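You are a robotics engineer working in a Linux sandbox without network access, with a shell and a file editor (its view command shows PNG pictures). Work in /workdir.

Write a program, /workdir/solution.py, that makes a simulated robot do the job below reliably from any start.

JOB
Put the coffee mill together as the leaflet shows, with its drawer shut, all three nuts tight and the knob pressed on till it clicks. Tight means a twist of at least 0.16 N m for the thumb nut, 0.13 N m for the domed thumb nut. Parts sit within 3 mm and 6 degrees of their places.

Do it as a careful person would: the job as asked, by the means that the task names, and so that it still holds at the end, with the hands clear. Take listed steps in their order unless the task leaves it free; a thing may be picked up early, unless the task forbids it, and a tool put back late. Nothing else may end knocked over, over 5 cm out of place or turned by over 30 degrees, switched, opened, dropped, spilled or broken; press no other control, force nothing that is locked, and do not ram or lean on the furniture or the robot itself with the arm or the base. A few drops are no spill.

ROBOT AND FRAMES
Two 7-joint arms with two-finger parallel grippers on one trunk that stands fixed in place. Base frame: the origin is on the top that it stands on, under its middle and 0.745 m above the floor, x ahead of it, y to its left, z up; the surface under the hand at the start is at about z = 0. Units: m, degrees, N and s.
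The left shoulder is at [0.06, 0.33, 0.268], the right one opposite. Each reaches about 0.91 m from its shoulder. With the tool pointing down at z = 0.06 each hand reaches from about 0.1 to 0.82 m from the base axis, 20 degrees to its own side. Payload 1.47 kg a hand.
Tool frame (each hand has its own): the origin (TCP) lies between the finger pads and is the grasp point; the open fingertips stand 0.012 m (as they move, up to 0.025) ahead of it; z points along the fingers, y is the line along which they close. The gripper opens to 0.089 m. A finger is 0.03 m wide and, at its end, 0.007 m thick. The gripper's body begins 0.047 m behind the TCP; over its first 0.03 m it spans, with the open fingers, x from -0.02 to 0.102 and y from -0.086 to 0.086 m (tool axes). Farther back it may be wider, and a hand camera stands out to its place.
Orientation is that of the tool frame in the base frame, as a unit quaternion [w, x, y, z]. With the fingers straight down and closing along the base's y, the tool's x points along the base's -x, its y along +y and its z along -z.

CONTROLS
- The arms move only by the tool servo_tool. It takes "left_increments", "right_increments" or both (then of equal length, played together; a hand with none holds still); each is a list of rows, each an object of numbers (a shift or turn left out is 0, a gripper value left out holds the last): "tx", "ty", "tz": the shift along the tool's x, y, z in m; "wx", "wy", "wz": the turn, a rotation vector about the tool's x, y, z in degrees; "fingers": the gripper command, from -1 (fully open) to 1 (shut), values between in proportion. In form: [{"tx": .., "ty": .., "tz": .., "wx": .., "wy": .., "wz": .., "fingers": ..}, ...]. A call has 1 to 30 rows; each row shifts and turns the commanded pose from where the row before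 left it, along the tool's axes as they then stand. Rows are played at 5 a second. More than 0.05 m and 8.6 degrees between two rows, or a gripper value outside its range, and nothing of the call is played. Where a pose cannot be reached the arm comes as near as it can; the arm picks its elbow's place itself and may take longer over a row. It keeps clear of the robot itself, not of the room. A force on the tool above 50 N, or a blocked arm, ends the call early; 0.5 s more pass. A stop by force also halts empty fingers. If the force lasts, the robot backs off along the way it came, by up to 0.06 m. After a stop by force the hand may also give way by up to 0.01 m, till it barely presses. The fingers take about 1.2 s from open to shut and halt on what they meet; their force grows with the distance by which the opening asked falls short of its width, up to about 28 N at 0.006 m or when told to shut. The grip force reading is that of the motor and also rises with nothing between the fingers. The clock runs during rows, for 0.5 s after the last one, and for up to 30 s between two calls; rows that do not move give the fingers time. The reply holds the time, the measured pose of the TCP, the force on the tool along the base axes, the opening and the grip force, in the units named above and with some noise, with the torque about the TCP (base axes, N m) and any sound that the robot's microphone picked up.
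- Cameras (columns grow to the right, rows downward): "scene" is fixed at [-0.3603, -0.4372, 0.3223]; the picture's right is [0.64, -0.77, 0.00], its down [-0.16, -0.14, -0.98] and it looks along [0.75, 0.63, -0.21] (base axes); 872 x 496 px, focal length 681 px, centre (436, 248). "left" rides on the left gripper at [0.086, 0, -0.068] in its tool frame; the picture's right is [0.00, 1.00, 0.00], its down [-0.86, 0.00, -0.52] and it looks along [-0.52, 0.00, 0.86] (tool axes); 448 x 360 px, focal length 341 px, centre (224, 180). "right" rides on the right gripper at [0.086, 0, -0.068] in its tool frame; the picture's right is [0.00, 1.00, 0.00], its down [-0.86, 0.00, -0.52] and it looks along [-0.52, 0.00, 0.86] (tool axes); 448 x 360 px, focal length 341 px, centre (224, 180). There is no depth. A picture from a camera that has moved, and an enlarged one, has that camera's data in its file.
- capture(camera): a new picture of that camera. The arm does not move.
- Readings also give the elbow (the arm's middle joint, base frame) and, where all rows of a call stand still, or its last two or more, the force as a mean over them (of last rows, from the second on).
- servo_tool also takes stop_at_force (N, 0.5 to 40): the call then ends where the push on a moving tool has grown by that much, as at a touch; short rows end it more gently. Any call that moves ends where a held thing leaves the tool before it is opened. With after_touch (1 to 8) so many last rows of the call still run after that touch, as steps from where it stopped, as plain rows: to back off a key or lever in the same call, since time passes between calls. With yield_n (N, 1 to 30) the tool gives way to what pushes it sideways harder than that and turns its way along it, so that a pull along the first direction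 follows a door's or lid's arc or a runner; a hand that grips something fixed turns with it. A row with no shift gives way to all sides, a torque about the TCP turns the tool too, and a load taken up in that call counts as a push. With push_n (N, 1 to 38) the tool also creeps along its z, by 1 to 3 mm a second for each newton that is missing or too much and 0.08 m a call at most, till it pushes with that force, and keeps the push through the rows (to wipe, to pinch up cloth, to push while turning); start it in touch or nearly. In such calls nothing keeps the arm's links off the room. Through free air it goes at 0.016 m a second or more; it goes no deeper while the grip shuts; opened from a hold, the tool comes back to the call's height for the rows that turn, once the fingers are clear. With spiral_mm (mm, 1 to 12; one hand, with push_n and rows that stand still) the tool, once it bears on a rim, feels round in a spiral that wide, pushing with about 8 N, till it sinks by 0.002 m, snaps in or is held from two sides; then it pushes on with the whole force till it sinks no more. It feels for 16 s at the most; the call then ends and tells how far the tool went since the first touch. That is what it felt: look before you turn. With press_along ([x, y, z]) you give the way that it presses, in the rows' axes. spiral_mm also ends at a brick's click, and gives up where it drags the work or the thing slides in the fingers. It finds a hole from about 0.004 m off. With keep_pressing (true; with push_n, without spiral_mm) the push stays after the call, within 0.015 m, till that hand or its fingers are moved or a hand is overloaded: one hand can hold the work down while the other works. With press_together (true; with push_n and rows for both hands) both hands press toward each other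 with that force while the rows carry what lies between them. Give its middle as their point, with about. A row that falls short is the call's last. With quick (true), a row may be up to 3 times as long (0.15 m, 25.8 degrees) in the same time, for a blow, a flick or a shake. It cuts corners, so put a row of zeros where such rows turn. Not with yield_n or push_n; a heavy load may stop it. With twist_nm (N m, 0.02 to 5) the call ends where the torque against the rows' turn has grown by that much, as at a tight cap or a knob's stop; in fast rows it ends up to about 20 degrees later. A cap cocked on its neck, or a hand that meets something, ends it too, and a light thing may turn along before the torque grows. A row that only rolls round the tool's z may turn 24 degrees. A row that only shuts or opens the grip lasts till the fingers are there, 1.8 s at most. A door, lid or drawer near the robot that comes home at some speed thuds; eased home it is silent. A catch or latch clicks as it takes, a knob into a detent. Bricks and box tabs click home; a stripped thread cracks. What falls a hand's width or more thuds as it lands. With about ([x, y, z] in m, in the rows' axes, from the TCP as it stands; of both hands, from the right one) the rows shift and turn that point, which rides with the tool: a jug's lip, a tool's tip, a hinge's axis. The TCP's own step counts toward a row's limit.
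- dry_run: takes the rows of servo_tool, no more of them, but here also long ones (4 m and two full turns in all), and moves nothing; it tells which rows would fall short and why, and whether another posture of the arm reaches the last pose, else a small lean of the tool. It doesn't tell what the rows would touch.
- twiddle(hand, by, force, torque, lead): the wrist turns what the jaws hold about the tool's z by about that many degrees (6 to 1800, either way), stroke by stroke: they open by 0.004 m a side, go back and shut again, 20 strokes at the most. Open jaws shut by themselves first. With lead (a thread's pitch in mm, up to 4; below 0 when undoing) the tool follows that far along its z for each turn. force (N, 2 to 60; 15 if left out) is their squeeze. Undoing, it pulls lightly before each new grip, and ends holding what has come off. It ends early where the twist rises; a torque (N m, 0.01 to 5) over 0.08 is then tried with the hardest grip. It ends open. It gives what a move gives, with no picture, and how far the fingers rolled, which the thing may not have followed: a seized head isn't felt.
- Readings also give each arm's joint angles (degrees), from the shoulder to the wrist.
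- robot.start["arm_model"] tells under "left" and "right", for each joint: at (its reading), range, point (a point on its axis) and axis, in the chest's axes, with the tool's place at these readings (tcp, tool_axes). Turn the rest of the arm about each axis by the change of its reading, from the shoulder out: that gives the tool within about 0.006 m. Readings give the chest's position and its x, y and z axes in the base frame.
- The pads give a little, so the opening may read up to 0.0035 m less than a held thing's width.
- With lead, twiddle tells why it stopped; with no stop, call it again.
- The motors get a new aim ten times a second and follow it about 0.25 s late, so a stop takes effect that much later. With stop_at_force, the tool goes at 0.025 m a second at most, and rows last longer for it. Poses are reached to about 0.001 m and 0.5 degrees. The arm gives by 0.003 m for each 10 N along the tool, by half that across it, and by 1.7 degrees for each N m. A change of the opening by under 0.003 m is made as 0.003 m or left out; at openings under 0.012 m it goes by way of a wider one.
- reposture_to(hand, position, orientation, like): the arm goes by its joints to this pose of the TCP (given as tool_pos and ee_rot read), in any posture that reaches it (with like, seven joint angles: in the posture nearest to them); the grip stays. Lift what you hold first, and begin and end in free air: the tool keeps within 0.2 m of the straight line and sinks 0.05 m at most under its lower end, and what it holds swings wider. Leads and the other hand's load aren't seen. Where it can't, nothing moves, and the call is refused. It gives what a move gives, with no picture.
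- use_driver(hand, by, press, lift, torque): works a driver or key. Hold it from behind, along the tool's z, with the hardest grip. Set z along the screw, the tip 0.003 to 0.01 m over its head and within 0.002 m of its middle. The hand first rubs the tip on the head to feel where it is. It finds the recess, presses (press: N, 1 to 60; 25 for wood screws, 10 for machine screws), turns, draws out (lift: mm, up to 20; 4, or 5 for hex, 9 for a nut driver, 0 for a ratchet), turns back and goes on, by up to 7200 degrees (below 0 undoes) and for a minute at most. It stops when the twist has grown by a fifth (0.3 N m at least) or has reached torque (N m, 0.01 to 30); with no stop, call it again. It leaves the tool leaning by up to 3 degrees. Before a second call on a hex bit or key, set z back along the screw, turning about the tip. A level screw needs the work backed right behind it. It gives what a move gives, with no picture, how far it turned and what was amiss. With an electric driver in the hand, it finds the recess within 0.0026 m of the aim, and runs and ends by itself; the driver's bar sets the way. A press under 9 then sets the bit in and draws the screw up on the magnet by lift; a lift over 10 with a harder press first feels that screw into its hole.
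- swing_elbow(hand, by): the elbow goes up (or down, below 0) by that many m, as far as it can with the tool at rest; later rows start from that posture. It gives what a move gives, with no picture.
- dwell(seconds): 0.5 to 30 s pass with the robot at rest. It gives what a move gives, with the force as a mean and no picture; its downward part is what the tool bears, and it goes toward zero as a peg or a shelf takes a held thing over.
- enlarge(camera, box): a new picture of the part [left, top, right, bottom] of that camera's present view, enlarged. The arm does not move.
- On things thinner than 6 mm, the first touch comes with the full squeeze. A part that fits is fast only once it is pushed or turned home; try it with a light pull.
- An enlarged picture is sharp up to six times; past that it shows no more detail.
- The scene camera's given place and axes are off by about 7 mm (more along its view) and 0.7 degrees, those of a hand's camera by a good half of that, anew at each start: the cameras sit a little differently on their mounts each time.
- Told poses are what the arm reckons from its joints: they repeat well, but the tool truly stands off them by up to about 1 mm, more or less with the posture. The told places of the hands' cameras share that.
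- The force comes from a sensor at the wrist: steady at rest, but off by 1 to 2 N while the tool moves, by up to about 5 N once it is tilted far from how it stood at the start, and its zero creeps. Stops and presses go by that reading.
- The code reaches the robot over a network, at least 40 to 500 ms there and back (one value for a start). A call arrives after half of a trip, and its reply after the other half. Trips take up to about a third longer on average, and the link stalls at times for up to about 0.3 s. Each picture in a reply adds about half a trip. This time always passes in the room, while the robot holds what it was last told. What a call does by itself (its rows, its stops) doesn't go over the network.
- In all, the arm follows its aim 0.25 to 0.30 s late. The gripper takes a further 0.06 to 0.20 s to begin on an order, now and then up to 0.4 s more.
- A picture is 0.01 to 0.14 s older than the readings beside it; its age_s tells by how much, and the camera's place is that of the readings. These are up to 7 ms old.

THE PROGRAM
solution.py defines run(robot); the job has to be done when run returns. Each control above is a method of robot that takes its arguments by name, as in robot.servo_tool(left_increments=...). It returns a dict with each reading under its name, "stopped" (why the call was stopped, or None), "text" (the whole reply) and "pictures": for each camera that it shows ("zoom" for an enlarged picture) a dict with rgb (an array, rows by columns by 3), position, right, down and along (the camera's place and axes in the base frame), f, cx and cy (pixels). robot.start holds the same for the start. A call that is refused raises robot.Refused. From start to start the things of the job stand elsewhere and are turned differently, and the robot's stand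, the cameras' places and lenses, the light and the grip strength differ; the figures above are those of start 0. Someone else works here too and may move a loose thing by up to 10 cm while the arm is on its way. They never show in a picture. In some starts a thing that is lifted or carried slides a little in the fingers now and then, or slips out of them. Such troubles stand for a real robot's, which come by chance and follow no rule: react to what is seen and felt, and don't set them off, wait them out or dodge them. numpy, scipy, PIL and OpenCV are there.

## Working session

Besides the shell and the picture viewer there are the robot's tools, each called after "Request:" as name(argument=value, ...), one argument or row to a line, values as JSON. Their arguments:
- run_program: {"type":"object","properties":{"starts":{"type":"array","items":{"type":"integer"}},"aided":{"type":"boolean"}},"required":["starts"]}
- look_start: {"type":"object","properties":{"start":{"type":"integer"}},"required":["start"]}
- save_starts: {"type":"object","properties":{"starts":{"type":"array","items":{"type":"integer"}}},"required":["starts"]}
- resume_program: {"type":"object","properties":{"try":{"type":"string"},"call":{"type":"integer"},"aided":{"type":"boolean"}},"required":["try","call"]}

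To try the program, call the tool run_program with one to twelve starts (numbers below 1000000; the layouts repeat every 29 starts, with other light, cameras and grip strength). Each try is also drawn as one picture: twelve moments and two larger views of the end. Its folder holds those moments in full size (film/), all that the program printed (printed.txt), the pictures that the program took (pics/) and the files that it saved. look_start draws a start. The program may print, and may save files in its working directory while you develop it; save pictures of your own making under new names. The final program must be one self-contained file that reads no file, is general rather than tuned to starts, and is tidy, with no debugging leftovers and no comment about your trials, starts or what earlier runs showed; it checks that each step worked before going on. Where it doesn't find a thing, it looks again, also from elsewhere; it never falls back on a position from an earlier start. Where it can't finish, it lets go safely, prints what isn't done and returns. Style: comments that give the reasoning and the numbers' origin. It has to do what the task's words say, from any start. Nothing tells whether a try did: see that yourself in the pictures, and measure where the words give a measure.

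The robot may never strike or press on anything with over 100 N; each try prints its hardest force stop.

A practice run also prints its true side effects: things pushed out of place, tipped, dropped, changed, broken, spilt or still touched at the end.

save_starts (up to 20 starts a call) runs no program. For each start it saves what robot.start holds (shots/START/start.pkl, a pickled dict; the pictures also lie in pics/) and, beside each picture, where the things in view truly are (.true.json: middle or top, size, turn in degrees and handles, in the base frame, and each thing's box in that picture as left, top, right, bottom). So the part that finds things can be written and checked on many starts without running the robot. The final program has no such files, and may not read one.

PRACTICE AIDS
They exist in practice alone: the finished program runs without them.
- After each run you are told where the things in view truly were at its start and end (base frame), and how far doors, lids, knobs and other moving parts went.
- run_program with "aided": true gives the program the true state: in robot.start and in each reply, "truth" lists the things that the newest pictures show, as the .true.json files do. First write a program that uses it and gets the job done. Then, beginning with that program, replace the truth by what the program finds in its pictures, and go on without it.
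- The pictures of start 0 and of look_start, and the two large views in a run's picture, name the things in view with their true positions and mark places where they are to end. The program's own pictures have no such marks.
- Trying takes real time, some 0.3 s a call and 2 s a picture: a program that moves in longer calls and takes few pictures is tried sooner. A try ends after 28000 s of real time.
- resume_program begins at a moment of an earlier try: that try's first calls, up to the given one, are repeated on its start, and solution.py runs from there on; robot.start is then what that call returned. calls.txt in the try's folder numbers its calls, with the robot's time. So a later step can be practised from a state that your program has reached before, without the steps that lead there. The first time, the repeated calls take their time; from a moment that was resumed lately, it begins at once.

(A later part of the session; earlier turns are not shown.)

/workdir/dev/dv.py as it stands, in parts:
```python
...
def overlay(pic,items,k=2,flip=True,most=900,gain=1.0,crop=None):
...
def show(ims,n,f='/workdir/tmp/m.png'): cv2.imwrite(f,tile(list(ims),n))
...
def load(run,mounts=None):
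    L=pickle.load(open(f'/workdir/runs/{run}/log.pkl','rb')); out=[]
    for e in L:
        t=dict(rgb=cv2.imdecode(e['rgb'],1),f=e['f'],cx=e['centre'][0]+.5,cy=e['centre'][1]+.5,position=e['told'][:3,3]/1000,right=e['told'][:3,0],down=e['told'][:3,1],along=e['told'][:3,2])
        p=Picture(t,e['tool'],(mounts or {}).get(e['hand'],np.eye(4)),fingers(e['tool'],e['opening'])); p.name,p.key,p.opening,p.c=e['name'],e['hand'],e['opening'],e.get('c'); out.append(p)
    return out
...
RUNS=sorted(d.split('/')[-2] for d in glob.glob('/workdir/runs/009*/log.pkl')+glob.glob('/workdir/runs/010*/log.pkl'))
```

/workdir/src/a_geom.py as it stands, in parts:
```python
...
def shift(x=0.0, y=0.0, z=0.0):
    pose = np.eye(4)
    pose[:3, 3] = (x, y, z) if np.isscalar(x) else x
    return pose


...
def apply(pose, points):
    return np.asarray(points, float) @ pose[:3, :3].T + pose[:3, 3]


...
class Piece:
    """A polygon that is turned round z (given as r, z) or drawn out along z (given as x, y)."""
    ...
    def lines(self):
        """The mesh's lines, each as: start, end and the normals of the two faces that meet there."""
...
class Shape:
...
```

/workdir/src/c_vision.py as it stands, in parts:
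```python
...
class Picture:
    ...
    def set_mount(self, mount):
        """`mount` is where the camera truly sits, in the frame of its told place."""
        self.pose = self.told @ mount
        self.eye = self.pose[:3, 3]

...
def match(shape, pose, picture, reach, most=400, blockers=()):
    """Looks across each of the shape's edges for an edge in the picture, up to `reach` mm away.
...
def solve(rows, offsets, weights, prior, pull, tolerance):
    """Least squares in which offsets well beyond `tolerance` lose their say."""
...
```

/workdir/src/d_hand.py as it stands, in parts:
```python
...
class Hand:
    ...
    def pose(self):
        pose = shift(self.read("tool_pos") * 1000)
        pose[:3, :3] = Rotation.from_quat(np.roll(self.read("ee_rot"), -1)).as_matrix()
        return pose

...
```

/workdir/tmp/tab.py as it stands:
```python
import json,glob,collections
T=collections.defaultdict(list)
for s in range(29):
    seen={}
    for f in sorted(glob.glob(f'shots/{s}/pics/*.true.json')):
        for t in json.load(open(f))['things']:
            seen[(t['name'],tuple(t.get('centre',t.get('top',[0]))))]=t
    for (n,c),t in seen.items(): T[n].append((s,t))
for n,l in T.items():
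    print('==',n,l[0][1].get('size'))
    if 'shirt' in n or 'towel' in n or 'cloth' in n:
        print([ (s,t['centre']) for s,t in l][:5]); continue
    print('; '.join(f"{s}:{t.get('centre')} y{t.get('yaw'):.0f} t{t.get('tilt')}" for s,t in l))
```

View /workdir/start0/pics/000_scene.png

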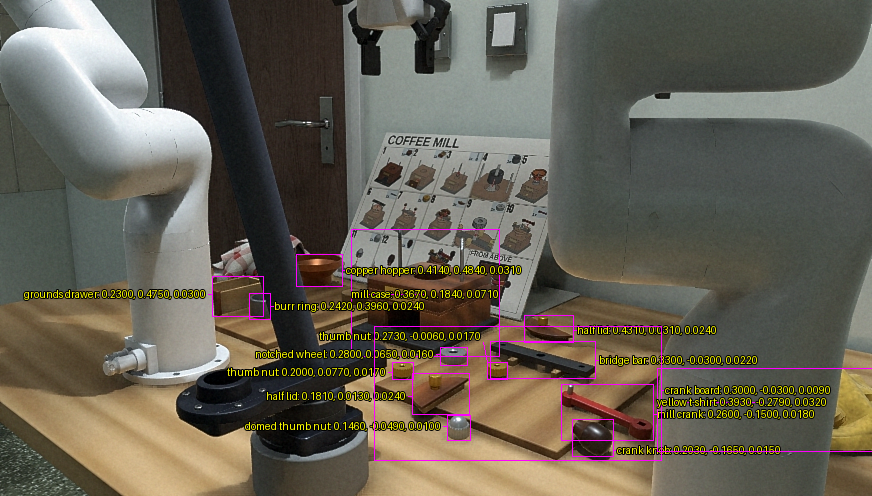

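```bash
cd /workdir; ls pics tmp; cat tmp/m2.py; python3 tmp/tab.py | head -40; cat shots/0/pics/000_scene.true.json | head -c 3000; nproc; free -m
```

```text
pics:

tmp:
__pycache__
cal1.py
cal2.py
m.png
m1.png
m2.py
mont.py
mount3.pkl
mounts.pkl
parts1.py
parts2.py
rect.py
tab.py
import sys,cv2,numpy as np
def tile(ims,n):
    h=max(i.shape[0] for i in ims);w=max(i.shape[1] for i in ims)
    ims=[cv2.copyMakeBorder(i,0,h-i.shape[0],0,w-i.shape[1],cv2.BORDER_CONSTANT) for i in ims]
    while len(ims)%n: ims.append(np.zeros_like(ims[0]))
    return np.vstack([np.hstack(ims[i:i+n]) for i in range(0,len(ims),n)])
if __name__=='__main__':
    n=int(sys.argv[1]); s=float(sys.argv[2])
    ims=[cv2.resize(cv2.imread(f),None,fx=s,fy=s,interpolation=cv2.INTER_CUBIC if s>1 else cv2.INTER_AREA) for f in sys.argv[3:]]
    for i,f in zip(ims,sys.argv[3:]): cv2.putText(i,f.split('/')[-1][:-4],(3,12),0,.4,(0,255,255),1)
    cv2.imwrite('/workdir/tmp/m.png',tile(ims,n))
== mill case [0.148, 0.164, 0.142]
0:[0.367, 0.184, 0.071] y-86 t0; 1:[0.29, 0.04, 0.071] y-90 t0; 2:[0.34, 0.09, 0.071] y-90 t0; 3:[0.34, 0.09, 0.071] y-90 t0; 4:[0.338, 0.044, 0.071] y-90 t0; 5:[0.332, 0.097, 0.071] y-91 t0; 6:[0.284, 0.09, 0.071] y180 t0; 7:[0.34, 0.09, 0.071] y-90 t0; 8:[0.271, 0.133, 0.071] y-92 t0; 9:[0.34, 0.09, 0.071] y-90 t0; 10:[0.34, 0.19, 0.071] y-90 t0; 11:[0.34, 0.14, 0.071] y-90 t0; 12:[0.285, 0.193, 0.071] y-87 t0; 13:[0.321, 0.094, 0.071] y-93 t0; 14:[0.327, 0.098, 0.071] y-91 t0; 15:[0.34, 0.09, 0.071] y-90 t0; 16:[0.325, -0.011, 0.071] y-88 t0; 17:[0.284, 0.087, 0.071] y-85 t0; 18:[0.282, 0.141, 0.071] y-85 t0; 19:[0.332, 0.085, 0.071] y-92 t0; 20:[0.331, 0.083, 0.071] y-89 t0; 21:[0.29, 0.09, 0.071] y-90 t0; 22:[0.34, 0.19, 0.071] y-90 t0; 23:[0.34, 0.09, 0.071] y-90 t0; 24:[0.34,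 0.09, 0.071] y-90 t0; 25:[0.34, 0.09, 0.071] y-90 t0; 26:[0.318, 0.095, 0.071] y-90 t0; 27:[0.295, 0.094, 0.071] y92 t0; 28:[0.288, 0.095, 0.071] y-94 t0
== grounds drawer [0.068, 0.117, 0.039]
0:[0.23, 0.475, 0.03] y-90 t0; 1:[0.235, 0.334, 0.03] y11 t0; 2:[0.218, 0.422, 0.03] y-170 t0; 3:[0.215, 0.396, 0.03] y154 t0; 4:[0.243, 0.337, 0.03] y92 t0; 5:[0.218, 0.429, 0.03] y-108 t0; 6:[0.225, 0.37, 0.03] y88 t0; 7:[0.248, 0.364, 0.03] y59 t0; 8:[0.247, 0.381, 0.03] y-104 t0; 9:[0.269, 0.364, 0.03] y72 t0; 10:[0.256, 0.442, 0.03] y-104 t0; 11:[0.231, 0.441, 0.03] y-38 t0; 12:[0.166, 0.489, 0.03] y122 t0; 13:[0.273, 0.376, 0.03] y-90 t0; 14:[0.241, 0.384, 0.03] y42 t0; 15:[0.232, 0.373, 0.03] y-150 t0; 16:[0.28, 0.246, 0.03] y-115 t0; 17:[0.251, 0.401, 0.03] y-49 t0; 18:[0.207, 0.442, 0.03] y86 t0; 19:[0.296, 0.39, 0.03] y0 t0; 20:[0.227, 0.405, 0.03] y94 t0; 21:[0.223, 0.353, 0.03] y-7 t0; 22:[0.269, 0.51, 0.03] y-175 t0; 23:[0.263, 0.383, 0.03] y-104 t0; 24:[0.292, 0.403, 0.03] y3 t0; 25:[0.253, 0.386, 0.03] y154 t0; 26:[0.257, 0.442, 0.027] y90 t14; 27:[0.221, 0.441, 0.028] y63 t10; 28:[0.235, 0.347, 0.03] y41 t0
== burr spindle [0.032, 0.032, 0.112]
0:[0.438, 0.304, 0.015] y90 t104; 1:[0.377, 0.16, 0.066] y42 t0; 2:[0.257, 0.212, 0.066] y13 t0; 3:[0.492, 0.205, 0.056] y-104 t0; 4:[0.47, 0.132, 0.056] y-67 t0; 5:[0.491, 0.23, 0.056] y153 t0; 6:[0.465, 0.224, 0.066] y179 t0; 7:[0.493, 0.181, 0.056] y179 t0; 8:[0.415, 0.233, 0.056] y2 t0; 9:[0.507, 0.244, 0.043] y102 t64; 10:[0.489, 0.34, 0.056] y11 t0; 11:[0.41, 0.249, 0.066] y-5 t0; 12:[0.43, 0.339, 0.066] y33 t0; 13:[0.491, 0.314, 0.015] y144 t104; 14:[0.425, 0.245, 0.069] y-90 t0; 15:[0.476, 0.185, 0.056] y126 t0; 16:[0.468, 0.148, 0.066] y-144 t0; 17:[0.48, 0.243, 0.066] y172 t0; 18:[0.429, 0.308, 0.066] y124 t0; 19:[0.535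, 0.22, 0.041] y-55 t46; 20:[0.493, 0.215, 0.056] y167 t0; 21:[0.42, 0.182, 0.056] y-12 t0; 22:[0.446, 0.308, 0.066] y74 t0; 23:[0.491, 0.212, 0.056] y18 t0; 24:[0.474, 0.192, 0.066] y-121 t0; 25:[0.47, 0.214, 0.066] y121 t0; 26:[0.482, 0.173, 0.015] y-146 t104; 27:[0.534, 0.233, 0.041] y124 t46; 28:[0.473, 0.249, 0.066] y-177 t0
== burr ring [0.046, 0.046, 0.028]
0:[0.242, 0.396, 0.024] y-96 t0; 1:[0.275, 0.222, 0.024] y46 t0; 2:[0.282, 0.294, 0.024] y71 t0; 3:[0.263, 0.268, 0.024] y77 t0; 4:[0.313, 0.21, 0.024] y-5 t0; 5:[0.287, 0.273, 0.024] y170 t0; 6:[0.316, 0.278, 0.024] y-22 t0; 7:[0.366, 0.261, 0.024] y-124 t0; 8:[0.329, 0.284, 0.024] y-102 t0; 9:[0.373, 0.223, 0.024] y-137 t0; 10:[0.267, 0.315, 0.024] y121 t0; 11:[0.294, 0.27, 0.024] y-14 t0; 12:[0.281, 0.409, 0.024] y-73 t0; 13:[0.336, 0.293, 0.024] y-164 t0; 14:[0.344, 0.226, 0.024] y-138 t0; 15:[0.262, 0.2, 0.024] y178 t0; 16:[0.29, 0.145, 0.024] y-90 t0; 17:[0.373, 0.255, 0.024] y-139 t0; 18:[0.269, 0.267, 0.024] y-74 t0; 19:[0.326, 0.281, 0.024] y105 t0; 20:[0.358, 0.231, 0.024] y60 t0; 21:[0.31, 0.226, 0.024] y33 t0; 22:[0.342, 0.336, 0.024] y74 t0; 23:[0.356, 0.214, 0.024] y75 t0; 24:[0.305, 0.265, 0.024] y-4 t0; 25:[0.331, 0.228, 0.024] y102 t0; 26:[0.312, 0.219, 0.024] y-169 t0; 27:[0.304, 0.276, 0.024] y67 t0
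== copper hopper [0.092, 0.092, 0.042]
0:[0.414, 0.484, 0.031] y-173 t0; 1:[0.389, 0.339, 0.031] y-79 t0; 2:[0.442, 0.392, 0.031] y-77 t0; 3:[0.425, 0.365, 0.031] y-90 t0; 4:[0.452, 0.31, 0.031] y-63 t0; 5:[0.414, 0.357, 0.031] y-123 t0; 6:[0.448, 0.385, 0.031] y-73 t0; 7:[0.425, 0.365, 0.031] y-90 t0; 8:[0.407, 0.451, 0.031] y180 t0; 9:[0.445, 0.39, 0.031] y-72 t0; 10:[0.452, 0.461, 0.031] y-62 t0; 11:[0.412, 0.368, 0.031] y-97 t0; 12:[0.372, 0.443, 0.031] y-94 t0; 13:[0.451, 0.394, 0.031] y21 t0; 14:[0.446, 0.403, 0.031] y-4 t0; 15:[0.429, 0.336, 0.031] y71 t0; 16:[0.457, 0.282, 0.031] y-115 t0; 17:[0.457, 0.4, 0.031] y-85 t0; 18:[0.4, 0.426, 0.031] y130 t0; 19:[0.45, 0.345, 0.031] y74 t0; 20:[0.425, 0.365, 0.031] y-90 t0; 21:[0.413, 0.345, 0.031] y105 t0; 22:[0.425, 0.465, 0.031] y-90 t0; 23:[0.441, 0.34, 0.031] y118 t0; 24:[0.452, 0.373, 0.031] y-25 t0; 25:[0.448, 0.315, 0.031] y-153 t0; 26:[0.474, 0.37, 0.031] y-1 t0; 27:[0.452, 0.39, 0.031] y-38 t0; 28:[0.425, 0.365, 0.031] y-90 t0
== bridge bar [0.134, 0.022, 0.008]
0:[0.33, -0.03, 0.022] y-90 t0; 1:[0.33, -0.18, 0.022] y-90 t0; 2:[0.38, -0.13, 0.022] y-90 t0; 3:[0.38, -0.13, 0.022] y-90 t0; 4:[0.38, -0.18, 0.022] y-90 t0; 5:[0.38, -0.13, 0.022] y-90 t0; 6:[0.38, -0.13, 0.022] y-90 t0; 7:[0.38, -0.13, 0.022] y-90 t0; 8:[0.33, -0.08, 0.022] y-90 t0; 9:[0.38, -0.13, 0.022] y-90 t0; 10:[0.38, -0.03, 0.022] y-90 t0; 11:[0.38, -0.08, 0.022] y-90 t0; 12:[0.33, -0.03, 0.022] y-90 t0; 13:[0.38, -0.13, 0.022] y-90 t0; 14:[0.38, -0.13, 0.022] y-90 t0; 15:[0.38, -0.13, 0.022] y-90 t0; 16:[0.38, -0.23, 0.022] y-90 t0; 17:[0.38, -0.13, 0.022] y-90 t0; 18:[0.33, -0.08, 0.022] y-90 t0; 19:[0.38, -0.13, 0.022] y-90 t0; 20:[0.38, -0.13, 0.022] y-90 t0; 21:[0.33, -0.13, 0.022] y-90 t0; 22:[0.38, -0.03, 0.022] y-90 t0; 23:[0.38, -0.13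, 0.022] y-90 t0; 24:[0.38, -0.13, 0.022] y-90 t0; 25:[0.38, -0.13, 0.022] y-90 t0; 26:[0.38, -0.13, 0.022] y-90 t0; 27:[0.38, -0.13, 0.022] y-90 t0; 28:[0.38, -0.13, 0.022] y-90 t0
== half lid [0.091, 0.035, 0.027]
0:[0.431, 0.031, 0.024] y70 t0; 0:[0.181, 0.013, 0.024] y5 t0; 1:[0.401, -0.118, 0.024] y-90 t0; 1:[0.446, -0.222, 0.021] y141 t12; 2:[0.5, -0.041, 0.018] y-93 t28; 2:[0.521, -0.169, 0.018] y-164 t12; 3:[0.45, -0.068, 0.024] y-90 t0; 3:[0.498, -0.235, 0.02] y-27 t15; 4:[0.451, -0.118, 0.024] y-90 t0; 4:[0.463, -0.258, 0.024] y-79 t0; 5:[0.482, -0.026, 0.024] y-112 t0; 5:[0.475, -0.173, 0.024] y34 t0; 6:[0.478, 0.006, 0.02] y-51 t16; 6:[0.507, -0.144, 0.017] y-109 t18; 7:[0.451, -0.068, 0.024] y-90 t0; 7:[0.533, -0.121, 0.014] y39 t0; 8:[0.401, -0.018, 0.024] y-90 t0; 8:[0.488, -0.169, 0.014] y-136 t0; 9:[0.464, -0.024, 0.024] y87 t0; 9:[0.429, -0.254, 0.024] y-179 t0; 10:[0.461, 0.023, 0.024] y60 t0; 10:[0.539, -0.109, 0.014] y-125 t0; 11:[0.476, 0.035, 0.024] y89 t0; 11:[0.452, -0.095, 0.024] y65 t0; 12:[0.4, 0.032, 0.024] y-90 t0; 12:[0.476, -0.013, 0.014] y100 t0; 13:[0.457, -0.036, 0.024] y13 t0; 13:[0.507, -0.137, 0.014] y103 t0; 14:[0.45, -0.068, 0.024] y-90 t0; 14:[0.45, -0.192, 0.024] y-90 t0; 15:[0.481, -0.087, 0.024] y-172 t0; 15:[0.44, -0.205, 0.024] y-64 t0; 16:[0.493, -0.165, 0.022] y9 t12; 16:[0.498, -0.289, 0.02] y97 t32; 17:[0.498, -0.012, 0.018] y-87 t31; 17:[0.524, -0.207, 0.015] y-131 t3; 18:[0.401, -0.018, 0.024] y-90 t0; 18:[0.452, -0.169, 0.02] y-13 t12; 19:[0.45, -0.068, 0.024] y-90 t0; 19:[0.524, -0.101, 0.014] y122 t0; 20:[0.474, -0.003, 0.022] y88 t14; 20:[0.496, -0.22, 0.021] y40 t12; 21:[0.411, -0.007, 0.023] y-101 t14; 21:[0.429, -0.206, 0.024] y-110 t0; 22:[0.45, 0.032, 0.024] y-90 t0; 22:[0.452, -0.138, 0.024] y12 t0; 23:[0.466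, -0.029, 0.024] y-79 t0; 23:[0.356, -0.238, 0.024] y-174 t0; 24:[0.437, -0.03, 0.024] y-2 t0; 24:[0.451, -0.192, 0.024] y-90 t0; 25:[0.497, -0.063, 0.02] y84 t32; 25:[0.538, -0.197, 0.014] y-73 t0; 26:[0.458, -0.072, 0.024] y-159 t0; 26:[0.514, -0.216, 0.014] y86 t0; 27:[0.475, -0.089, 0.024] y-173 t0; 27:[0.466, -0.171, 0.024] y-143 t0; 28:[0.467, -0.002, 0.021] y47 t23; 28:[0.505, -0.219, 0.02] y14 t10
== notched wheel [0.034, 0.034, 0.012]
0:[0.28, 0.065, 0.016] y70 t0; 1:[0.283, -0.07, 0.016] y73 t0; 2:[0.225, -0.084, 0.016] y146 t0; 3:[0.308, -0.045, 0.016] y-90 t0; 4:[0.319, -0.121, 0.016] y-126 t0; 5:[0.332, -0.075, 0.016] y88 t0; 7:[0.308, -0.045, 0.016] y-90 t0; 9:[0.308, -0.045, 0.016] y-90 t0; 10:[0.35, 0.081, 0.016] y-165 t0; 11:[0.235, -0.037, 0.016] y82 t0; 13:[0.308, -0.025, 0.016] y109 t0; 14:[0.355, -0.026, 0.016] y-100 t0; 15:[0.399, -0.017, 0.016] y-173 t0; 16:[0.392, -0.124, 0.016] y-170 t0; 17:[0.327, -0.075, 0.016] y57 t0; 18:[0.258, -0.029, 0.016] y-21 t0; 19:[0.308, -0.045, 0.016] y-90 t0; 21:[0.321, -0.025, 0.016] y25 t0; 22:[0.385, 0.072, 0.016] y86 t0; 23:[0.209, -0.083, 0.013] y1 t31; 24:[0.324, -0.053, 0.016] y-26 t0; 25:[0.31, -0.072, 0.016] y-134 t0; 26:[0.329, -0.049, 0.016] y-77 t0; 27:[0.322, -0.02, 0.016] y-173 t0; 28:[0.332, -0.069, 0.016] y-50 t0
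== mill crank [0.099, 0.022, 0.023]
0:[0.26, -0.15, 0.018] y91 t7; 1:[0.258, -0.213, 0.022] y-90 t0; 2:[0.308, -0.163, 0.022] y-90 t0; 3:[0.525, -0.116, 0.012] y-112 t0; 4:[0.326, -0.238, 0.022] y-65 t0; 5:[0.321, -0.158, 0.022] y73 t0; 6:[0.303, -0.133, 0.022] y64 t0; 7:[0.335, -0.127, 0.022] y78 t0; 8:[0.258, -0.113, 0.022] y-90 t0; 9:[0.329, -0.153, 0.022] y-89 t0; 10:[0.324, -0.051, 0.022] y109 t0; 11:[0.308, -0.126, 0.022] y112 t0; 12:[0.211, -0.053, 0.022] y-59 t0; 13:[0.308, -0.163, 0.022] y-90 t0; 14:[0.279, -0.111, 0.022] y-113 t0; 15:[0.291, -0.126, 0.022] y87 t0; 16:[0.308, -0.263, 0.022] y-90 t0; 17:[0.485, -0.116, 0.018] y178 t6; 18:[0.48, -0.074, 0.012] y-95 t0; 19:[0.429, -0.194, 0.022] y81 t0; 20:[0.307, -0.236, 0.019] y82 t5; 21:[0.243, -0.107, 0.022] y-15 t0; 22:[0.308, -0.103, 0.022] y97 t0; 23:[0.536, -0.146, 0.012] y-45 t0; 24:[0.238, -0.144, 0.022] y128 t0; 25:[0.307, -0.212, 0.022] y88 t0; 26:[0.308, -0.163, 0.022] y-90 t0; 27:[0.31, -0.107, 0.022] y-78 t0; 28:[0.308, -0.163, 0.022] y-90 t0
== thumb nut [0.024, 0.024, 0.014]
0:[0.2, 0.077, 0.017] y135 t0; 0:[0.273, -0.006, 0.017] y-167 t0; 1:[0.195, -0.09, 0.017] y-90 t0; 1:[0.157, -0.168, 0.011] y57 t53; 2:[0.357, -0.035, 0.017] y12 t0; 2:[0.365, -0.281, 0.008] y168 t172; 3:[0.245, -0.04, 0.017] y-90 t0; 3:[0.225, -0.102, 0.017] y-124 t0; 4:[0.374, -0.073, 0.017] y-48 t0; 4:[0.517, -0.199, 0.007] y-100 t0; 5:[0.263, -0.059, 0.017] y77 t0; 5:[0.245, -0.1, 0.017] y-90 t0; 6:[0.307, -0.219, 0.017] y-52 t0; 7:[0.399, -0.015, 0.017] y-62 t0; 7:[0.201, -0.135, 0.007] y-46 t0; 8:[0.195, 0.01, 0.017] y-90 t0; 8:[0.211, -0.062, 0.017] y42 t0; 9:[0.233, -0.09, 0.017] y-47 t0; 9:[0.205, -0.136, 0.009] y166 t28; 10:[0.257, 0.075, 0.017] y-37 t0; 10:[0.198, -0.042, 0.007] y141 t0; 11:[0.259, 0.037, 0.017] y143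 t0; 11:[0.536, -0.12, 0.007] y-178 t0; 12:[0.371, -0.047, 0.017] y-80 t0; 13:[0.245, -0.04, 0.017] y-90 t0; 13:[0.207, -0.136, 0.011] y-118 t56; 14:[0.296, -0.035, 0.017] y-169 t0; 14:[0.509, -0.119, 0.007] y-122 t0; 15:[0.453, -0.035, 0.017] y25 t0; 15:[0.343, -0.098, 0.017] y81 t0; 16:[0.239, -0.172, 0.017] y-15 t0; 16:[0.349, -0.345, 0.017] y-110 t0; 17:[0.245, -0.04, 0.017] y-90 t0; 17:[0.314, -0.153, 0.017] y-88 t0; 18:[0.156, -0.021, 0.009] y-102 t27; 18:[0.3, -0.195, 0.017] y-139 t0; 19:[0.245, -0.04, 0.017] y-90 t0; 19:[0.222, -0.09, 0.017] y-16 t0; 20:[0.245, -0.04, 0.017] y-90 t0; 20:[0.202, -0.12, 0.007] y124 t0; 21:[0.257, -0.042, 0.017] y-46 t0; 21:[0.153, -0.153, 0.009] y-43 t19; 22:[0.32, 0.07, 0.017] y112 t0; 22:[0.518, -0.076, 0.007] y73 t0; 23:[0.245, -0.04, 0.017] y-90 t0; 23:[0.454, -0.181, 0.017] y-142 t0; 24:[0.234, -0.064, 0.017] y1 t0; 24:[0.514, -0.237, 0.007] y76 t0; 25:[0.398, -0.002, 0.012] y-165 t67; 25:[0.229, -0.096, 0.017] y-99 t0; 26:[0.245, -0.04, 0.017] y-90 t0; 26:[0.307, -0.26, 0.009] y-72 t24; 27:[0.497, -0.251, 0.007] y15 t0; 28:[0.25, -0.013, 0.017] y99 t0; 28:[0.384, -0.259, 0.011] y120 t52
== crank knob [0.027, 0.027, 0.036]
0:[0.203, -0.165, 0.015] y-54 t104; 1:[0.183, -0.249, 0.024] y178 t90; 2:[0.16, -0.22, 0.014] y-142 t90; 3:[0.279, -0.176, 0.024] y95 t90; 4:[0.191, -0.291, 0.013] y-107 t90; 5:[0.279, -0.265, 0.014] y178 t90; 6:[0.194, -0.22, 0.014] y135 t90; 7:[0.248, -0.275, 0.014] y-143 t90; 9:[0.196, -0.237, 0.014] y-67 t90; 10:[0.145, -0.102, 0.014] y-168 t90; 11:[0.219, -0.232, 0.014] y79 t90; 12:[0.12, -0.099, 0.014] y-74 t90; 13:[0.209, -0.298, 0.014] y88 t90; 14:[0.155, -0.226, 0.014] y-14 t90; 15:[0.153, -0.198, 0.014] y-164 t90; 16:[0.226, -0.399, 0.014] y146 t90; 17:[0.31, -0.264, 0.016] y-39 t105; 18:[0.098, -0.191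, 0.014] y-171 t90; 19:[0.23, -0.313, 0.014] y-173 t90; 20:[0.258, -0.27, 0.014] y-97 t90; 21:[0.143, -0.205, 0.014] y-88 t90; 22:[0.165, -0.133, 0.014] y-111 t90; 24:[0.169, -0.184, 0.014] y101 t90; 25:[0.191, -0.168, 0.014] y-111 t90; 26:[0.223, -0.173, 0.024] y-31 t90; 27:[0.265, -0.191, 0.024] y102 t90; 28:[0.22, -0.17, 0.024] y-55 t90
== domed thumb nut [0.022, 0.022, 0.02]
0:[0.146, -0.049, 0.01] y-166 t0; 1:[0.297, -0.299, 0.02] y-25 t0; 2:[0.184, -0.161, 0.01] y44 t156; 3:[0.337, -0.102, 0.02] y-34 t0; 4:[0.508, -0.147, 0.01] y43 t0; 5:[0.201, -0.158, 0.01] y-164 t0; 6:[0.229, -0.156, 0.02] y-11 t0; 7:[0.498, -0.201, 0.01] y137 t0; 8:[0.195, -0.11, 0.02] y-90 t0; 9:[0.535, -0.196, 0.01] y-65 t0; 10:[0.267, -0.009, 0.02] y-112 t0; 11:[0.37, -0.213, 0.014] y3 t34; 12:[0.149, -0.056, 0.01] y110 t0; 13:[0.268, -0.149, 0.02] y23 t0; 14:[0.193, -0.099, 0.011] y91 t90; 15:[0.191, -0.134, 0.011] y143 t90; 16:[0.199, -0.203, 0.01] y98 t0; 17:[0.243, -0.125, 0.02] y-45 t0; 18:[0.146, -0.071, 0.01] y-71 t0; 19:[0.308, -0.17, 0.02] y-134 t0; 20:[0.508, -0.094, 0.01] y66 t0; 21:[0.448, -0.104, 0.01] y-152 t0; 22:[0.204, -0.064, 0.01] y-117 t0; 23:[0.523, -0.257, 0.01] y-47 t0; 24:[0.51, -0.101, 0.011] y-123 t90; 25:[0.318, -0.13, 0.02] y158 t0; 26:[0.382, -0.238, 0.02] y146 t0; 27:[0.377, -0.245, 0.02] y112 t0; 28:[0.265, -0.153, 0.02] y-90 t0
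== crank board [0.24, 0.27, 0.018]
0:[0.3, -0.03, 0.009] y-90 t0; 1:[0.3, -0.18, 0.009] y-90 t0; 2:[0.35, -0.13, 0.009] y-90 t0; 3:[0.35, -0.13, 0.009] y-90 t0; 4:[0.35, -0.18, 0.009] y-90 t0; 5:[0.35, -0.13, 0.009] y-90 t0; 6:[0.35, -0.13, 0.009] y-90 t0; 7:[0.35, -0.13, 0.009] y-90 t0; 8:[0.3, -0.08, 0.009] y-90 t0; 10:[0.35, -0.03, 0.009] y-90 t0; 11:[0.35, -0.08, 0.009] y-90 t0; 12:[0.3, -0.03, 0.009] y-90 t0; 14:[0.35, -0.13, 0.009] y-90 t0; 16:[0.35, -0.23, 0.009] y-90 t0; 18:[0.3, -0.08, 0.009] y-90 t0; 20:[0.35, -0.13, 0.009] y-90 t0; 21:[0.3, -0.13, 0.009] y-90 t0; 23:[0.35, -0.13, 0.009] y-90 t0; 25:[0.35, -0.13, 0.009] y-90 t0; 26:[0.35, -0.13, 0.009] y-90 t0; 27:[0.35, -0.13, 0.009] y-90 t0; 28:[0.35, -0.13, 0.009] y-90 t0
== yellow t-shirt None
[(0, [0.393, -0.279, 0.032]), (1, [0.393, -0.428, 0.032]), (6, [0.443, -0.378, 0.032]), (8, [0.393, -0.328, 0.032]), (20, [0.443, -0.378, 0.032])]
== mill leaflet [0.42, 0.193, 0.265]
2:[0.63, 0.21, 0.133] y-90 t0; 4:[0.63, 0.16, 0.133] y-90 t0; 6:[0.63, 0.21, 0.133] y-90 t0; 7:[0.633, 0.223, 0.133] y-90 t0; 8:[0.584, 0.276, 0.133] y-90 t0; 9:[0.619, 0.109, 0.133] y-91 t0; 11:[0.622, 0.247, 0.133] y-91 t0; 12:[0.578, 0.306, 0.133] y-91 t0; 13:[0.624, 0.206, 0.133] y-90 t0; 14:[0.614, 0.216, 0.133] y-89 t0; 15:[0.617, 0.219, 0.133] y-90 t0; 16:[0.63, 0.11, 0.133] y-90 t0; 17:[0.63, 0.21, 0.133] y-90 t0; 18:[0.578, 0.259, 0.133] y-90 t0; 19:[0.631, 0.236, 0.133] y-91 t0; 20:[0.628, 0.181, 0.133] y-89 t0; 21:[0.58, 0.21, 0.133] y-90 t0; 22:[0.622, 0.294, 0.133] y-88 t0; 23:[0.63, 0.21, 0.133] y-90 t0; 24:[0.63, 0.21, 0.133] y-90 t0; 26:[0.63, 0.21, 0.133] y-90 t0; 28:[0.63, 0.23, 0.133] y-89 t0
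== hopper board [0.24, 0.27, 0.026]
3:[0.35, 0.31, 0.013] y-90 t0; 5:[0.35, 0.31, 0.013] y-90 t0; 6:[0.35, 0.31, 0.013] y-90 t0; 8:[0.3, 0.36, 0.013] y-90 t0; 9:[0.35, 0.31, 0.013] y-90 t0; 10:[0.35, 0.41, 0.013] y-90 t0; 12:[0.3, 0.41, 0.013] y-90 t0; 13:[0.342, 0.311, 0.013] y-90 t0; 15:[0.35, 0.31, 0.013] y-90 t0; 17:[0.35, 0.31, 0.013] y-90 t0; 19:[0.35, 0.31, 0.013] y-90 t0; 22:[0.35, 0.41, 0.013] y-90 t0; 23:[0.35, 0.31, 0.013] y-90 t0; 24:[0.35, 0.31, 0.013] y-90 t0; 27:[0.35, 0.31, 0.013] y-90 t0; 28:[0.35, 0.31, 0.013] y-90 t0
== red-checked towel None
[(12, [0.42, 0.636, 0.026])]
{"time_s": 0.0, "things": [{"name": "mill case", "centre": [0.367, 0.184, 0.071], "size": [0.148, 0.164, 0.142], "yaw": -86.0, "tilt": 0, "foot_top_z": [0.0, 0.142], "box": [351, 229, 499, 356]}, {"name": "grounds drawer", "centre": [0.23, 0.475, 0.03], "size": [0.068, 0.117, 0.039], "yaw": -90.0, "tilt": 0, "foot_top_z": [0.01, 0.049], "box": [212, 276, 263, 316]}, {"name": "burr spindle", "centre": [0.438, 0.304, 0.015], "size": [0.032, 0.032, 0.112], "yaw": 90.0, "tilt": 104, "foot_top_z": [-0.016, 0.046]}, {"name": "burr ring", "centre": [0.242, 0.396, 0.024], "size": [0.046, 0.046, 0.028], "yaw": -96.0, "tilt": 0, "foot_top_z": [0.01, 0.038], "box": [249, 293, 270, 319]}, {"name": "copper hopper", "centre": [0.414, 0.484, 0.031], "size": [0.092, 0.092, 0.042], "yaw": -173.0, "tilt": 0, "foot_top_z": [0.01, 0.052], "box": [296, 254, 342, 286]}, {"name": "bridge bar", "centre": [0.33, -0.03, 0.022], "size": [0.134, 0.022, 0.008], "yaw": -90.0, "tilt": 0, "foot_top_z": [0.018, 0.026], "box": [490, 341, 595, 378]}, {"name": "half lid", "centre": [0.431, 0.031, 0.024], "size": [0.091, 0.035, 0.027], "yaw": 70.0, "tilt": 0, "foot_top_z": [0.01, 0.037], "box": [524, 315, 573, 342]}, {"name":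 "half lid", "centre": [0.181, 0.013, 0.024], "size": [0.091, 0.035, 0.027], "yaw": 5.0, "tilt": 0, "foot_top_z": [0.01, 0.037], "box": [412, 373, 469, 414]}, {"name": "notched wheel", "centre": [0.28, 0.065, 0.016], "size": [0.034, 0.034, 0.012], "yaw": 70.0, "tilt": 0, "foot_top_z": [0.01, 0.022], "box": [440, 347, 467, 365]}, {"name": "mill crank", "centre": [0.26, -0.15, 0.018], "size": [0.099, 0.022, 0.023], "yaw": 91.0, "tilt": 7, "foot_top_z": [0.0, 0.035], "box": [561, 384, 653, 440]}, {"name": "thumb nut", "centre": [0.2, 0.077, 0.017], "size": [0.024, 0.024, 0.014], "yaw": 135.0, "tilt": 0, "foot_top_z": [0.01, 0.024], "box": [392, 362, 413, 379]}, {"name": "thumb nut", "centre": [0.273, -0.006, 0.017], "size": [0.024, 0.024, 0.014], "yaw": -167.0, "tilt": 0, "foot_top_z": [0.01, 0.024], "box": [487, 362, 507, 379]}, {"name": "crank knob", "centre": [0.203, -0.165, 0.015], "size": [0.027, 0.027, 0.036], "yaw": -54.0, "tilt": 104, "foot_top_z": [-0.004, 0.035], "box": [572, 419, 613, 456]}, {"name": "domed thumb nut", "centre": [0.146, -0.049, 0.01], "size": [0.022, 0.022, 0.02], "yaw": -166.0, "tilt": 0, "foot_top_z": [0.0, 0.021], "box": [447, 415, 470, 440]}, {"name": "crank board", "centre": [0.3, -0.03, 0.009], "size": [0.24, 0.27, 0.018], "yaw": -90.0, "tilt": 0, "foot_top_z": [0.0, 0.018], "box": [374, 326, 661, 460]}, {"name": "yellow t-shirt", "centre": [0.393, -0.279, 0.032], "corners": [[0.292, -0.228, 0.004], [0.44, -0.396, 0.008], [0.492, -0.323, 0.002], [0.322, -0.179, 0.004]], "top_z": 0.111, "own_corners": [[0.314, -0.283, 0.001], [0.386, -0.275, 0.001], [0.442, -0.377, 0.001], [0.338, -0.202, 0.001]], "lies_open": 0.2, "neck": [0.477, -0.301, 0.005], "box": [657, 368, 872, 451]}]}2
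               total        used        free      shared  buff/cache   available
Mem:            3984         353        3661          13         186        3630
Swap:              0           0           0
```

```bash
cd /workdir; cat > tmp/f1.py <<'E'
import sys; sys.path.insert(0,'/workdir/dev')
from dv import *
MM=pickle.load(open('tmp/mounts.pkl','rb'))
ims=[]
for r in (RUNS[2],RUNS[4]):
    P=load(r,MM[r]); fp=[p for p in P if p.key=='right' and p.name=='fingz']
    for p in fp: bl=p.blockers; p.blockers=[]; ims.append(overlay(p,bl if r==RUNS[2] else [],1.2,gain=2.5,flip=False,most=1200))
show(ims,3)
E
python3 tmp/f1.py
```

```text
(no output)
```

View /workdir/tmp/m.png

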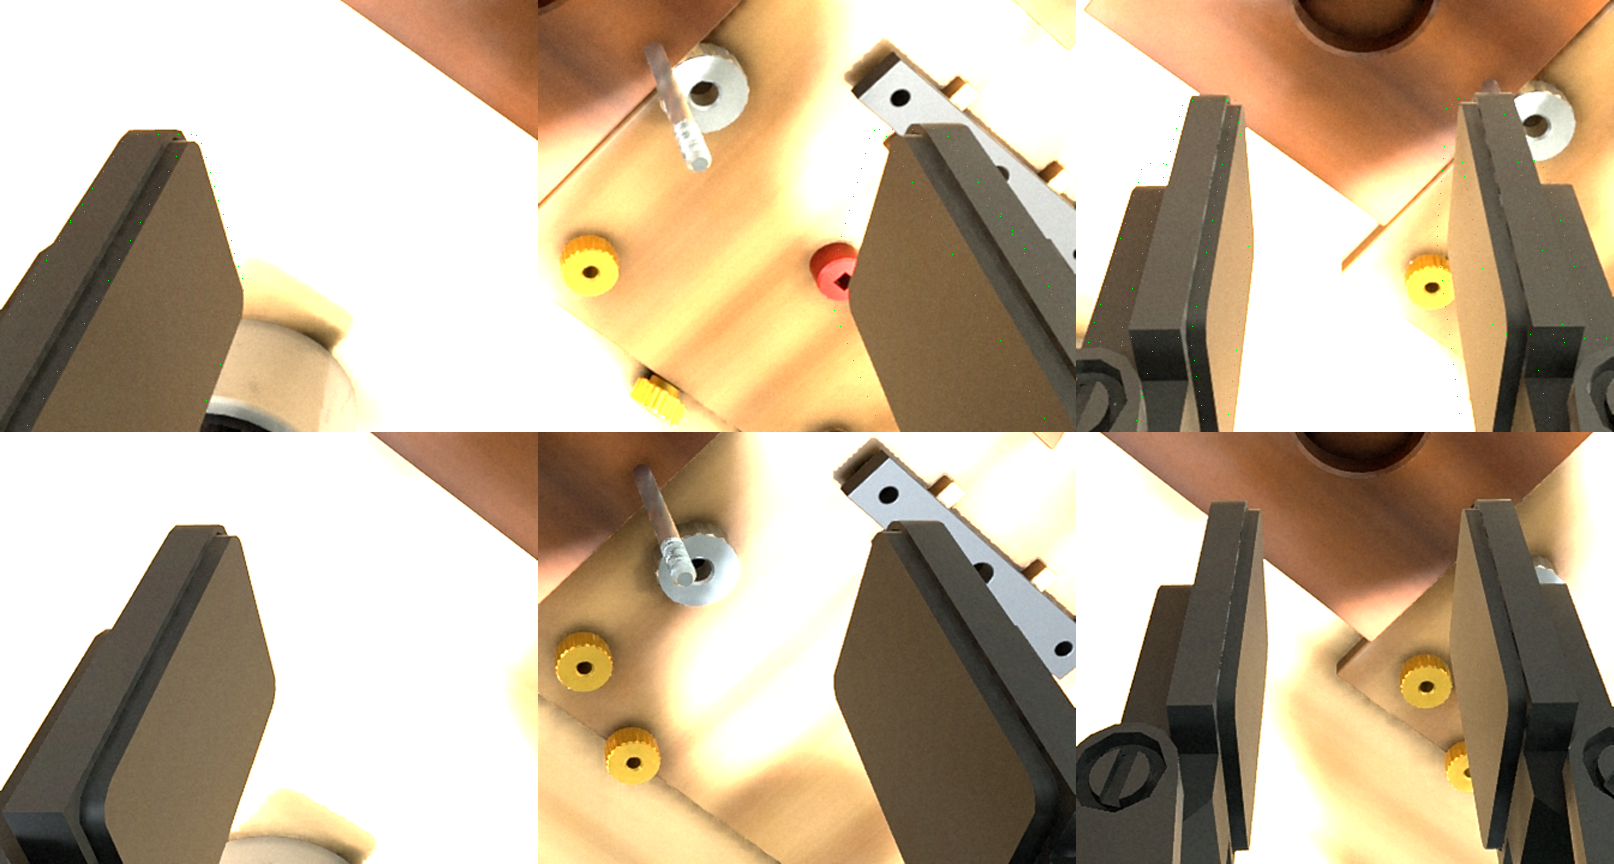

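```bash
cd /workdir; cat > tmp/f2.py <<'E'
import sys; sys.path.insert(0,'/workdir/dev')
from dv import *
import dv
MM=pickle.load(open('tmp/mounts.pkl','rb'))
def rounded(a,z0,z1,r):
    out=[]
    for k,(cx,cz) in enumerate(((a-r,z1-r),(-a+r,z1-r),(-a+r,z0+r),(a-r,z0+r))):
        for t in (0,30,60,90): t=np.radians(t+90*k); out.append((cx+r*np.cos(t),cz+r*np.sin(t)))
    return out
def make(P):
    return [Piece([(-P['a'],P['z0']),(P['a'],P['z0']),(P['a'],P['z1']-1.5),(P['a']-1.5,P['z1']),(-P['a']+1.5,P['z1']),(-P['a'],P['z1']-1.5)],(-P['t'],-P['p']),at=FLATWISE),
      Piece(rounded(P['b'],P['w0'],P['w1'],P['r']),(-P['p'],-P['y0']),at=FLATWISE), box(-P['c'],P['c'],P['t'],P['u'],-44,P['z2'])]
P=dict(a=15,z0=-36,z1=0,t=7,p=2,b=14,w0=-35,w1=-1,r=3,y0=0,c=8,u=12.5,z2=-10)
groups=[];mounts={}
for r in RUNS:
    Q=load(r,MM[r])
    for p in Q:
        if p.name=='fingz' and (r,p.key) not in (('009_start0','left'),('010_start26','right')):
            p.key=(r,p.key); mounts[p.key]=MM[r][p.key[1]]
            for _,T in p.blockers: groups.append([T,[p],(.01,)*6])
            p.blockers=[]
print(len(groups))
# mounts: translation only
def go(P,free,reaches,solve_m):
  for reach in reaches:
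    S=Shape(*make(P),cell=.5); keys=list(mounts); n=len(free)+3*len(keys)
    L0=np.concatenate([p.lines() for p in make(P)]); cnt=np.ceil(norm(L0[:,1]-L0[:,0],axis=1)/1.25).astype(int); sh=np.concatenate([(np.arange(k)+.5)/k for k in cnt])[:,None]
    def dense(L): L=np.repeat(L,cnt,0); return L[:,0]+sh*(L[:,1]-L[:,0])
    D0=dense(L0); tree=cKDTree(D0); dD=[(dense(np.concatenate([p.lines() for p in make({**P,k:P[k]+.001})]))-D0)/.001 for k in free]
    R,O,W=[],[],[]
    for T,(p,),_ in groups:
        p.set_mount(mounts[p.key]); x,d,off,c=match(S,T,p,reach,400)
        if not len(x): continue
        r=np.zeros((len(x),n)); idx=tree.query(apply(inv(T),x))[1]
        for j in range(len(free)): r[:,j]=((dD[j][idx]@T[:3,:3].T)*d).sum(1)
        m=len(free)+3*keys.index(p.key); r[:,m:m+3]=-d@p.pose[:3,:3]; R.append(r);O.append(off);W.append(c)
    R,O,W=map(np.concatenate,(R,O,W)); prior=np.r_[np.full(len(free),1/9),np.full(3*len(keys),4)]; pull=np.zeros(n)
    for i,k in enumerate(keys): pull[len(free)+3*i:][:3]=4*(MM[k[0]][k[1]][:3,3]-mounts[k][:3,3])
    st=solve(R,O,W/(2*reach)**2,np.diag(prior),pull,.4*reach)
    for j,k in enumerate(free): P[k]+=st[j]
    for i,k in enumerate(keys): mounts[k]=mounts[k]@shift(st[len(free)+3*i:][:3])
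    print(reach,np.median(np.abs(O-R@st)[W>.5]).round(3),{k:round(float(v),2) for k,v in P.items()})
  return S
S=go(P,list(P),(2,2,1.5,1.2,1,.8,.6,.5,.4,.4),True)
for k in mounts: print(k,CAMERA[:3,:3]@(mounts[k][:3,3]-MM[k[0]][k[1]][:3,3]))
ims=[]
for i in (6,9,10,24+6,24+9,24+10):
    T,(p,),_=groups[i]; ims.append(overlay(p,[(S,g[0]) for g in groups if g[1][0] is p],1.2,gain=2.5,flip=False,most=2500))
show(ims,3)
E
time python3 tmp/f2.py
```

```text
108
2 0.293 {'a': 16.5, 'z0': -36.59, 'z1': -1.87, 't': 7.04, 'p': 1.65, 'b': 14.76, 'w0': -37.36, 'w1': -1.97, 'r': 2.77, 'y0': 0.23, 'c': 8.04, 'u': 13.91, 'z2': -11.48}
2 0.211 {'a': 17.21, 'z0': -37.33, 'z1': -2.66, 't': 6.84, 'p': 1.6, 'b': 14.87, 'w0': -38.22, 'w1': -1.96, 'r': 2.59, 'y0': 0.28, 'c': 8.36, 'u': 14.02, 'z2': -12.35}
1.5 0.153 {'a': 17.23, 'z0': -37.84, 'z1': -2.71, 't': 6.79, 'p': 1.71, 'b': 14.93, 'w0': -39.26, 'w1': -2.05, 'r': 2.66, 'y0': 0.23, 'c': 8.52, 'u': 13.96, 'z2': -12.61}
1.2 0.132 {'a': 17.16, 'z0': -38.1, 'z1': -2.64, 't': 6.8, 'p': 1.77, 'b': 14.98, 'w0': -39.79, 'w1': -2.11, 'r': 2.69, 'y0': 0.2, 'c': 8.55, 'u': 13.95, 'z2': -12.66}
1 0.119 {'a': 17.11, 'z0': -38.37, 'z1': -2.63, 't': 6.81, 'p': 1.79, 'b': 15.02, 'w0': -39.87, 'w1': -2.13, 'r': 2.69, 'y0': 0.19, 'c': 8.58, 'u': 13.93, 'z2': -12.71}
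0.8 0.107 {'a': 17.03, 'z0': -38.53, 'z1': -2.58, 't': 6.83, 'p': 1.82, 'b': 15.04, 'w0': -39.84, 'w1': -2.14, 'r': 2.75, 'y0': 0.18, 'c': 8.57, 'u': 13.93, 'z2': -12.72}
0.6 0.084 {'a': 16.7, 'z0': -38.5, 'z1': -2.35, 't': 6.91, 'p': 1.93, 'b': 15.0, 'w0': -39.67, 'w1': -2.19, 'r': 2.8, 'y0': 0.16, 'c': 8.44, 'u': 13.94, 'z2': -12.71}
0.5 0.073 {'a': 16.44, 'z0': -38.49, 'z1': -2.16, 't': 6.98, 'p': 2.02, 'b': 14.91, 'w0': -39.58, 'w1': -2.19, 'r': 2.79, 'y0': 0.15, 'c': 8.32, 'u': 13.93, 'z2': -12.7}
0.4 0.069 {'a': 16.36, 'z0': -38.54, 'z1': -2.13, 't': 6.99, 'p': 2.04, 'b': 14.88, 'w0': -39.58, 'w1': -2.2, 'r': 2.82, 'y0': 0.14, 'c': 8.27, 'u': 13.93, 'z2': -12.7}
0.4 0.068 {'a': 16.34, 'z0': -38.59, 'z1': -2.11, 't': 6.99, 'p': 2.04, 'b': 14.88, 'w0': -39.57, 'w1': -2.2, 'r': 2.82, 'y0': 0.14, 'c': 8.27, 'u': 13.93, 'z2': -12.7}
('009_start0', 'right') [-0.98 -0.62  0.04]
('009_start2', 'right') [-0.21 -0.64 -0.12]
('009_start2', 'left') [-1.4  -0.21 -0.47]
('010_start1', 'right') [-0.86 -1.27  0.05]
('010_start1', 'left') [-0.76 -0.75  0.64]
('010_start14', 'right') [-1.36 -0.58 -0.65]
('010_start14', 'left') [-0.27  0.22 -0.13]
('010_start19', 'right') [ 0.01  0.33 -0.15]
('010_start19', 'left') [0.48 0.01 0.4 ]
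('010_start23', 'right') [-0.97 -0.07 -0.  ]
('010_start23', 'left') [-0.8  -0.14  0.15]
('010_start25', 'right') [ 1.14 -0.33  0.24]
('010_start25', 'left') [-0.36 -0.64 -0.05]
('010_start26', 'left') [-0.06  0.35  0.66]
('010_start27', 'right') [0.48 1.05 0.13]
('010_start27', 'left') [ 0.21 -0.32 -1.04]
('010_start9', 'right') [-0.03 -0.17  0.42]
('010_start9', 'left') [-0.83 -0.45 -0.14]
real	0m5.865s
user	0m6.953s
sys	0m0.204s
```

View /workdir/tmp/m.png

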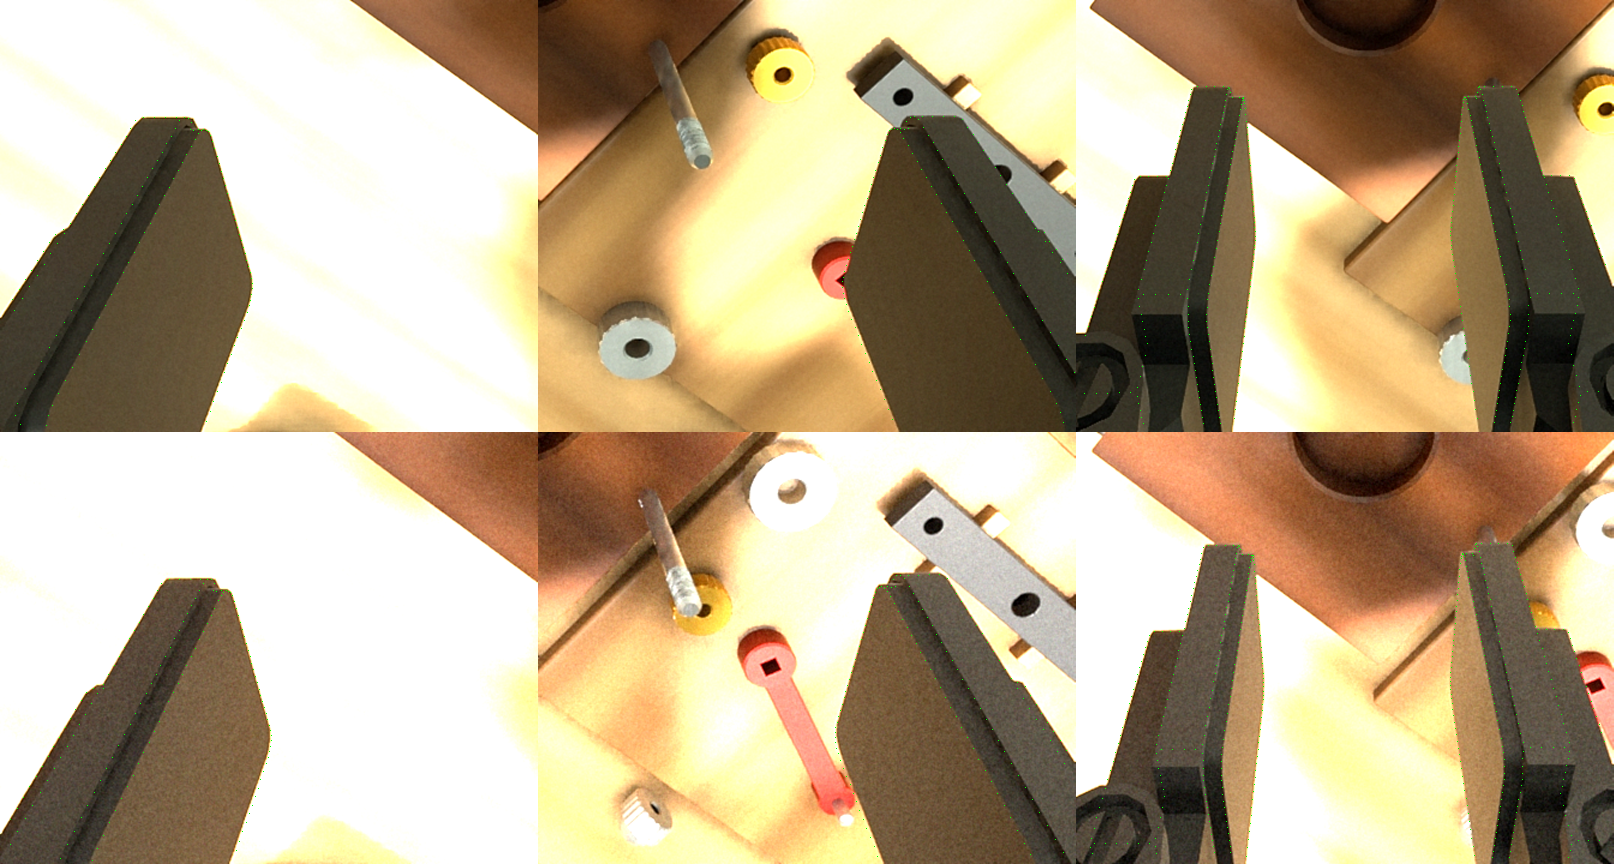

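```bash
cd /workdir; cat > tmp/s1.py <<'E'
import sys; sys.path.insert(0,'/workdir/dev')
from dv import *
P=[p for p in load(sys.argv[1]) if p.name=='survey']
show([p.rgb[::-1,::-1,::-1].copy() for p in P],4)
E
python3 tmp/s1.py 010_start25
```

```text
(no output)
```

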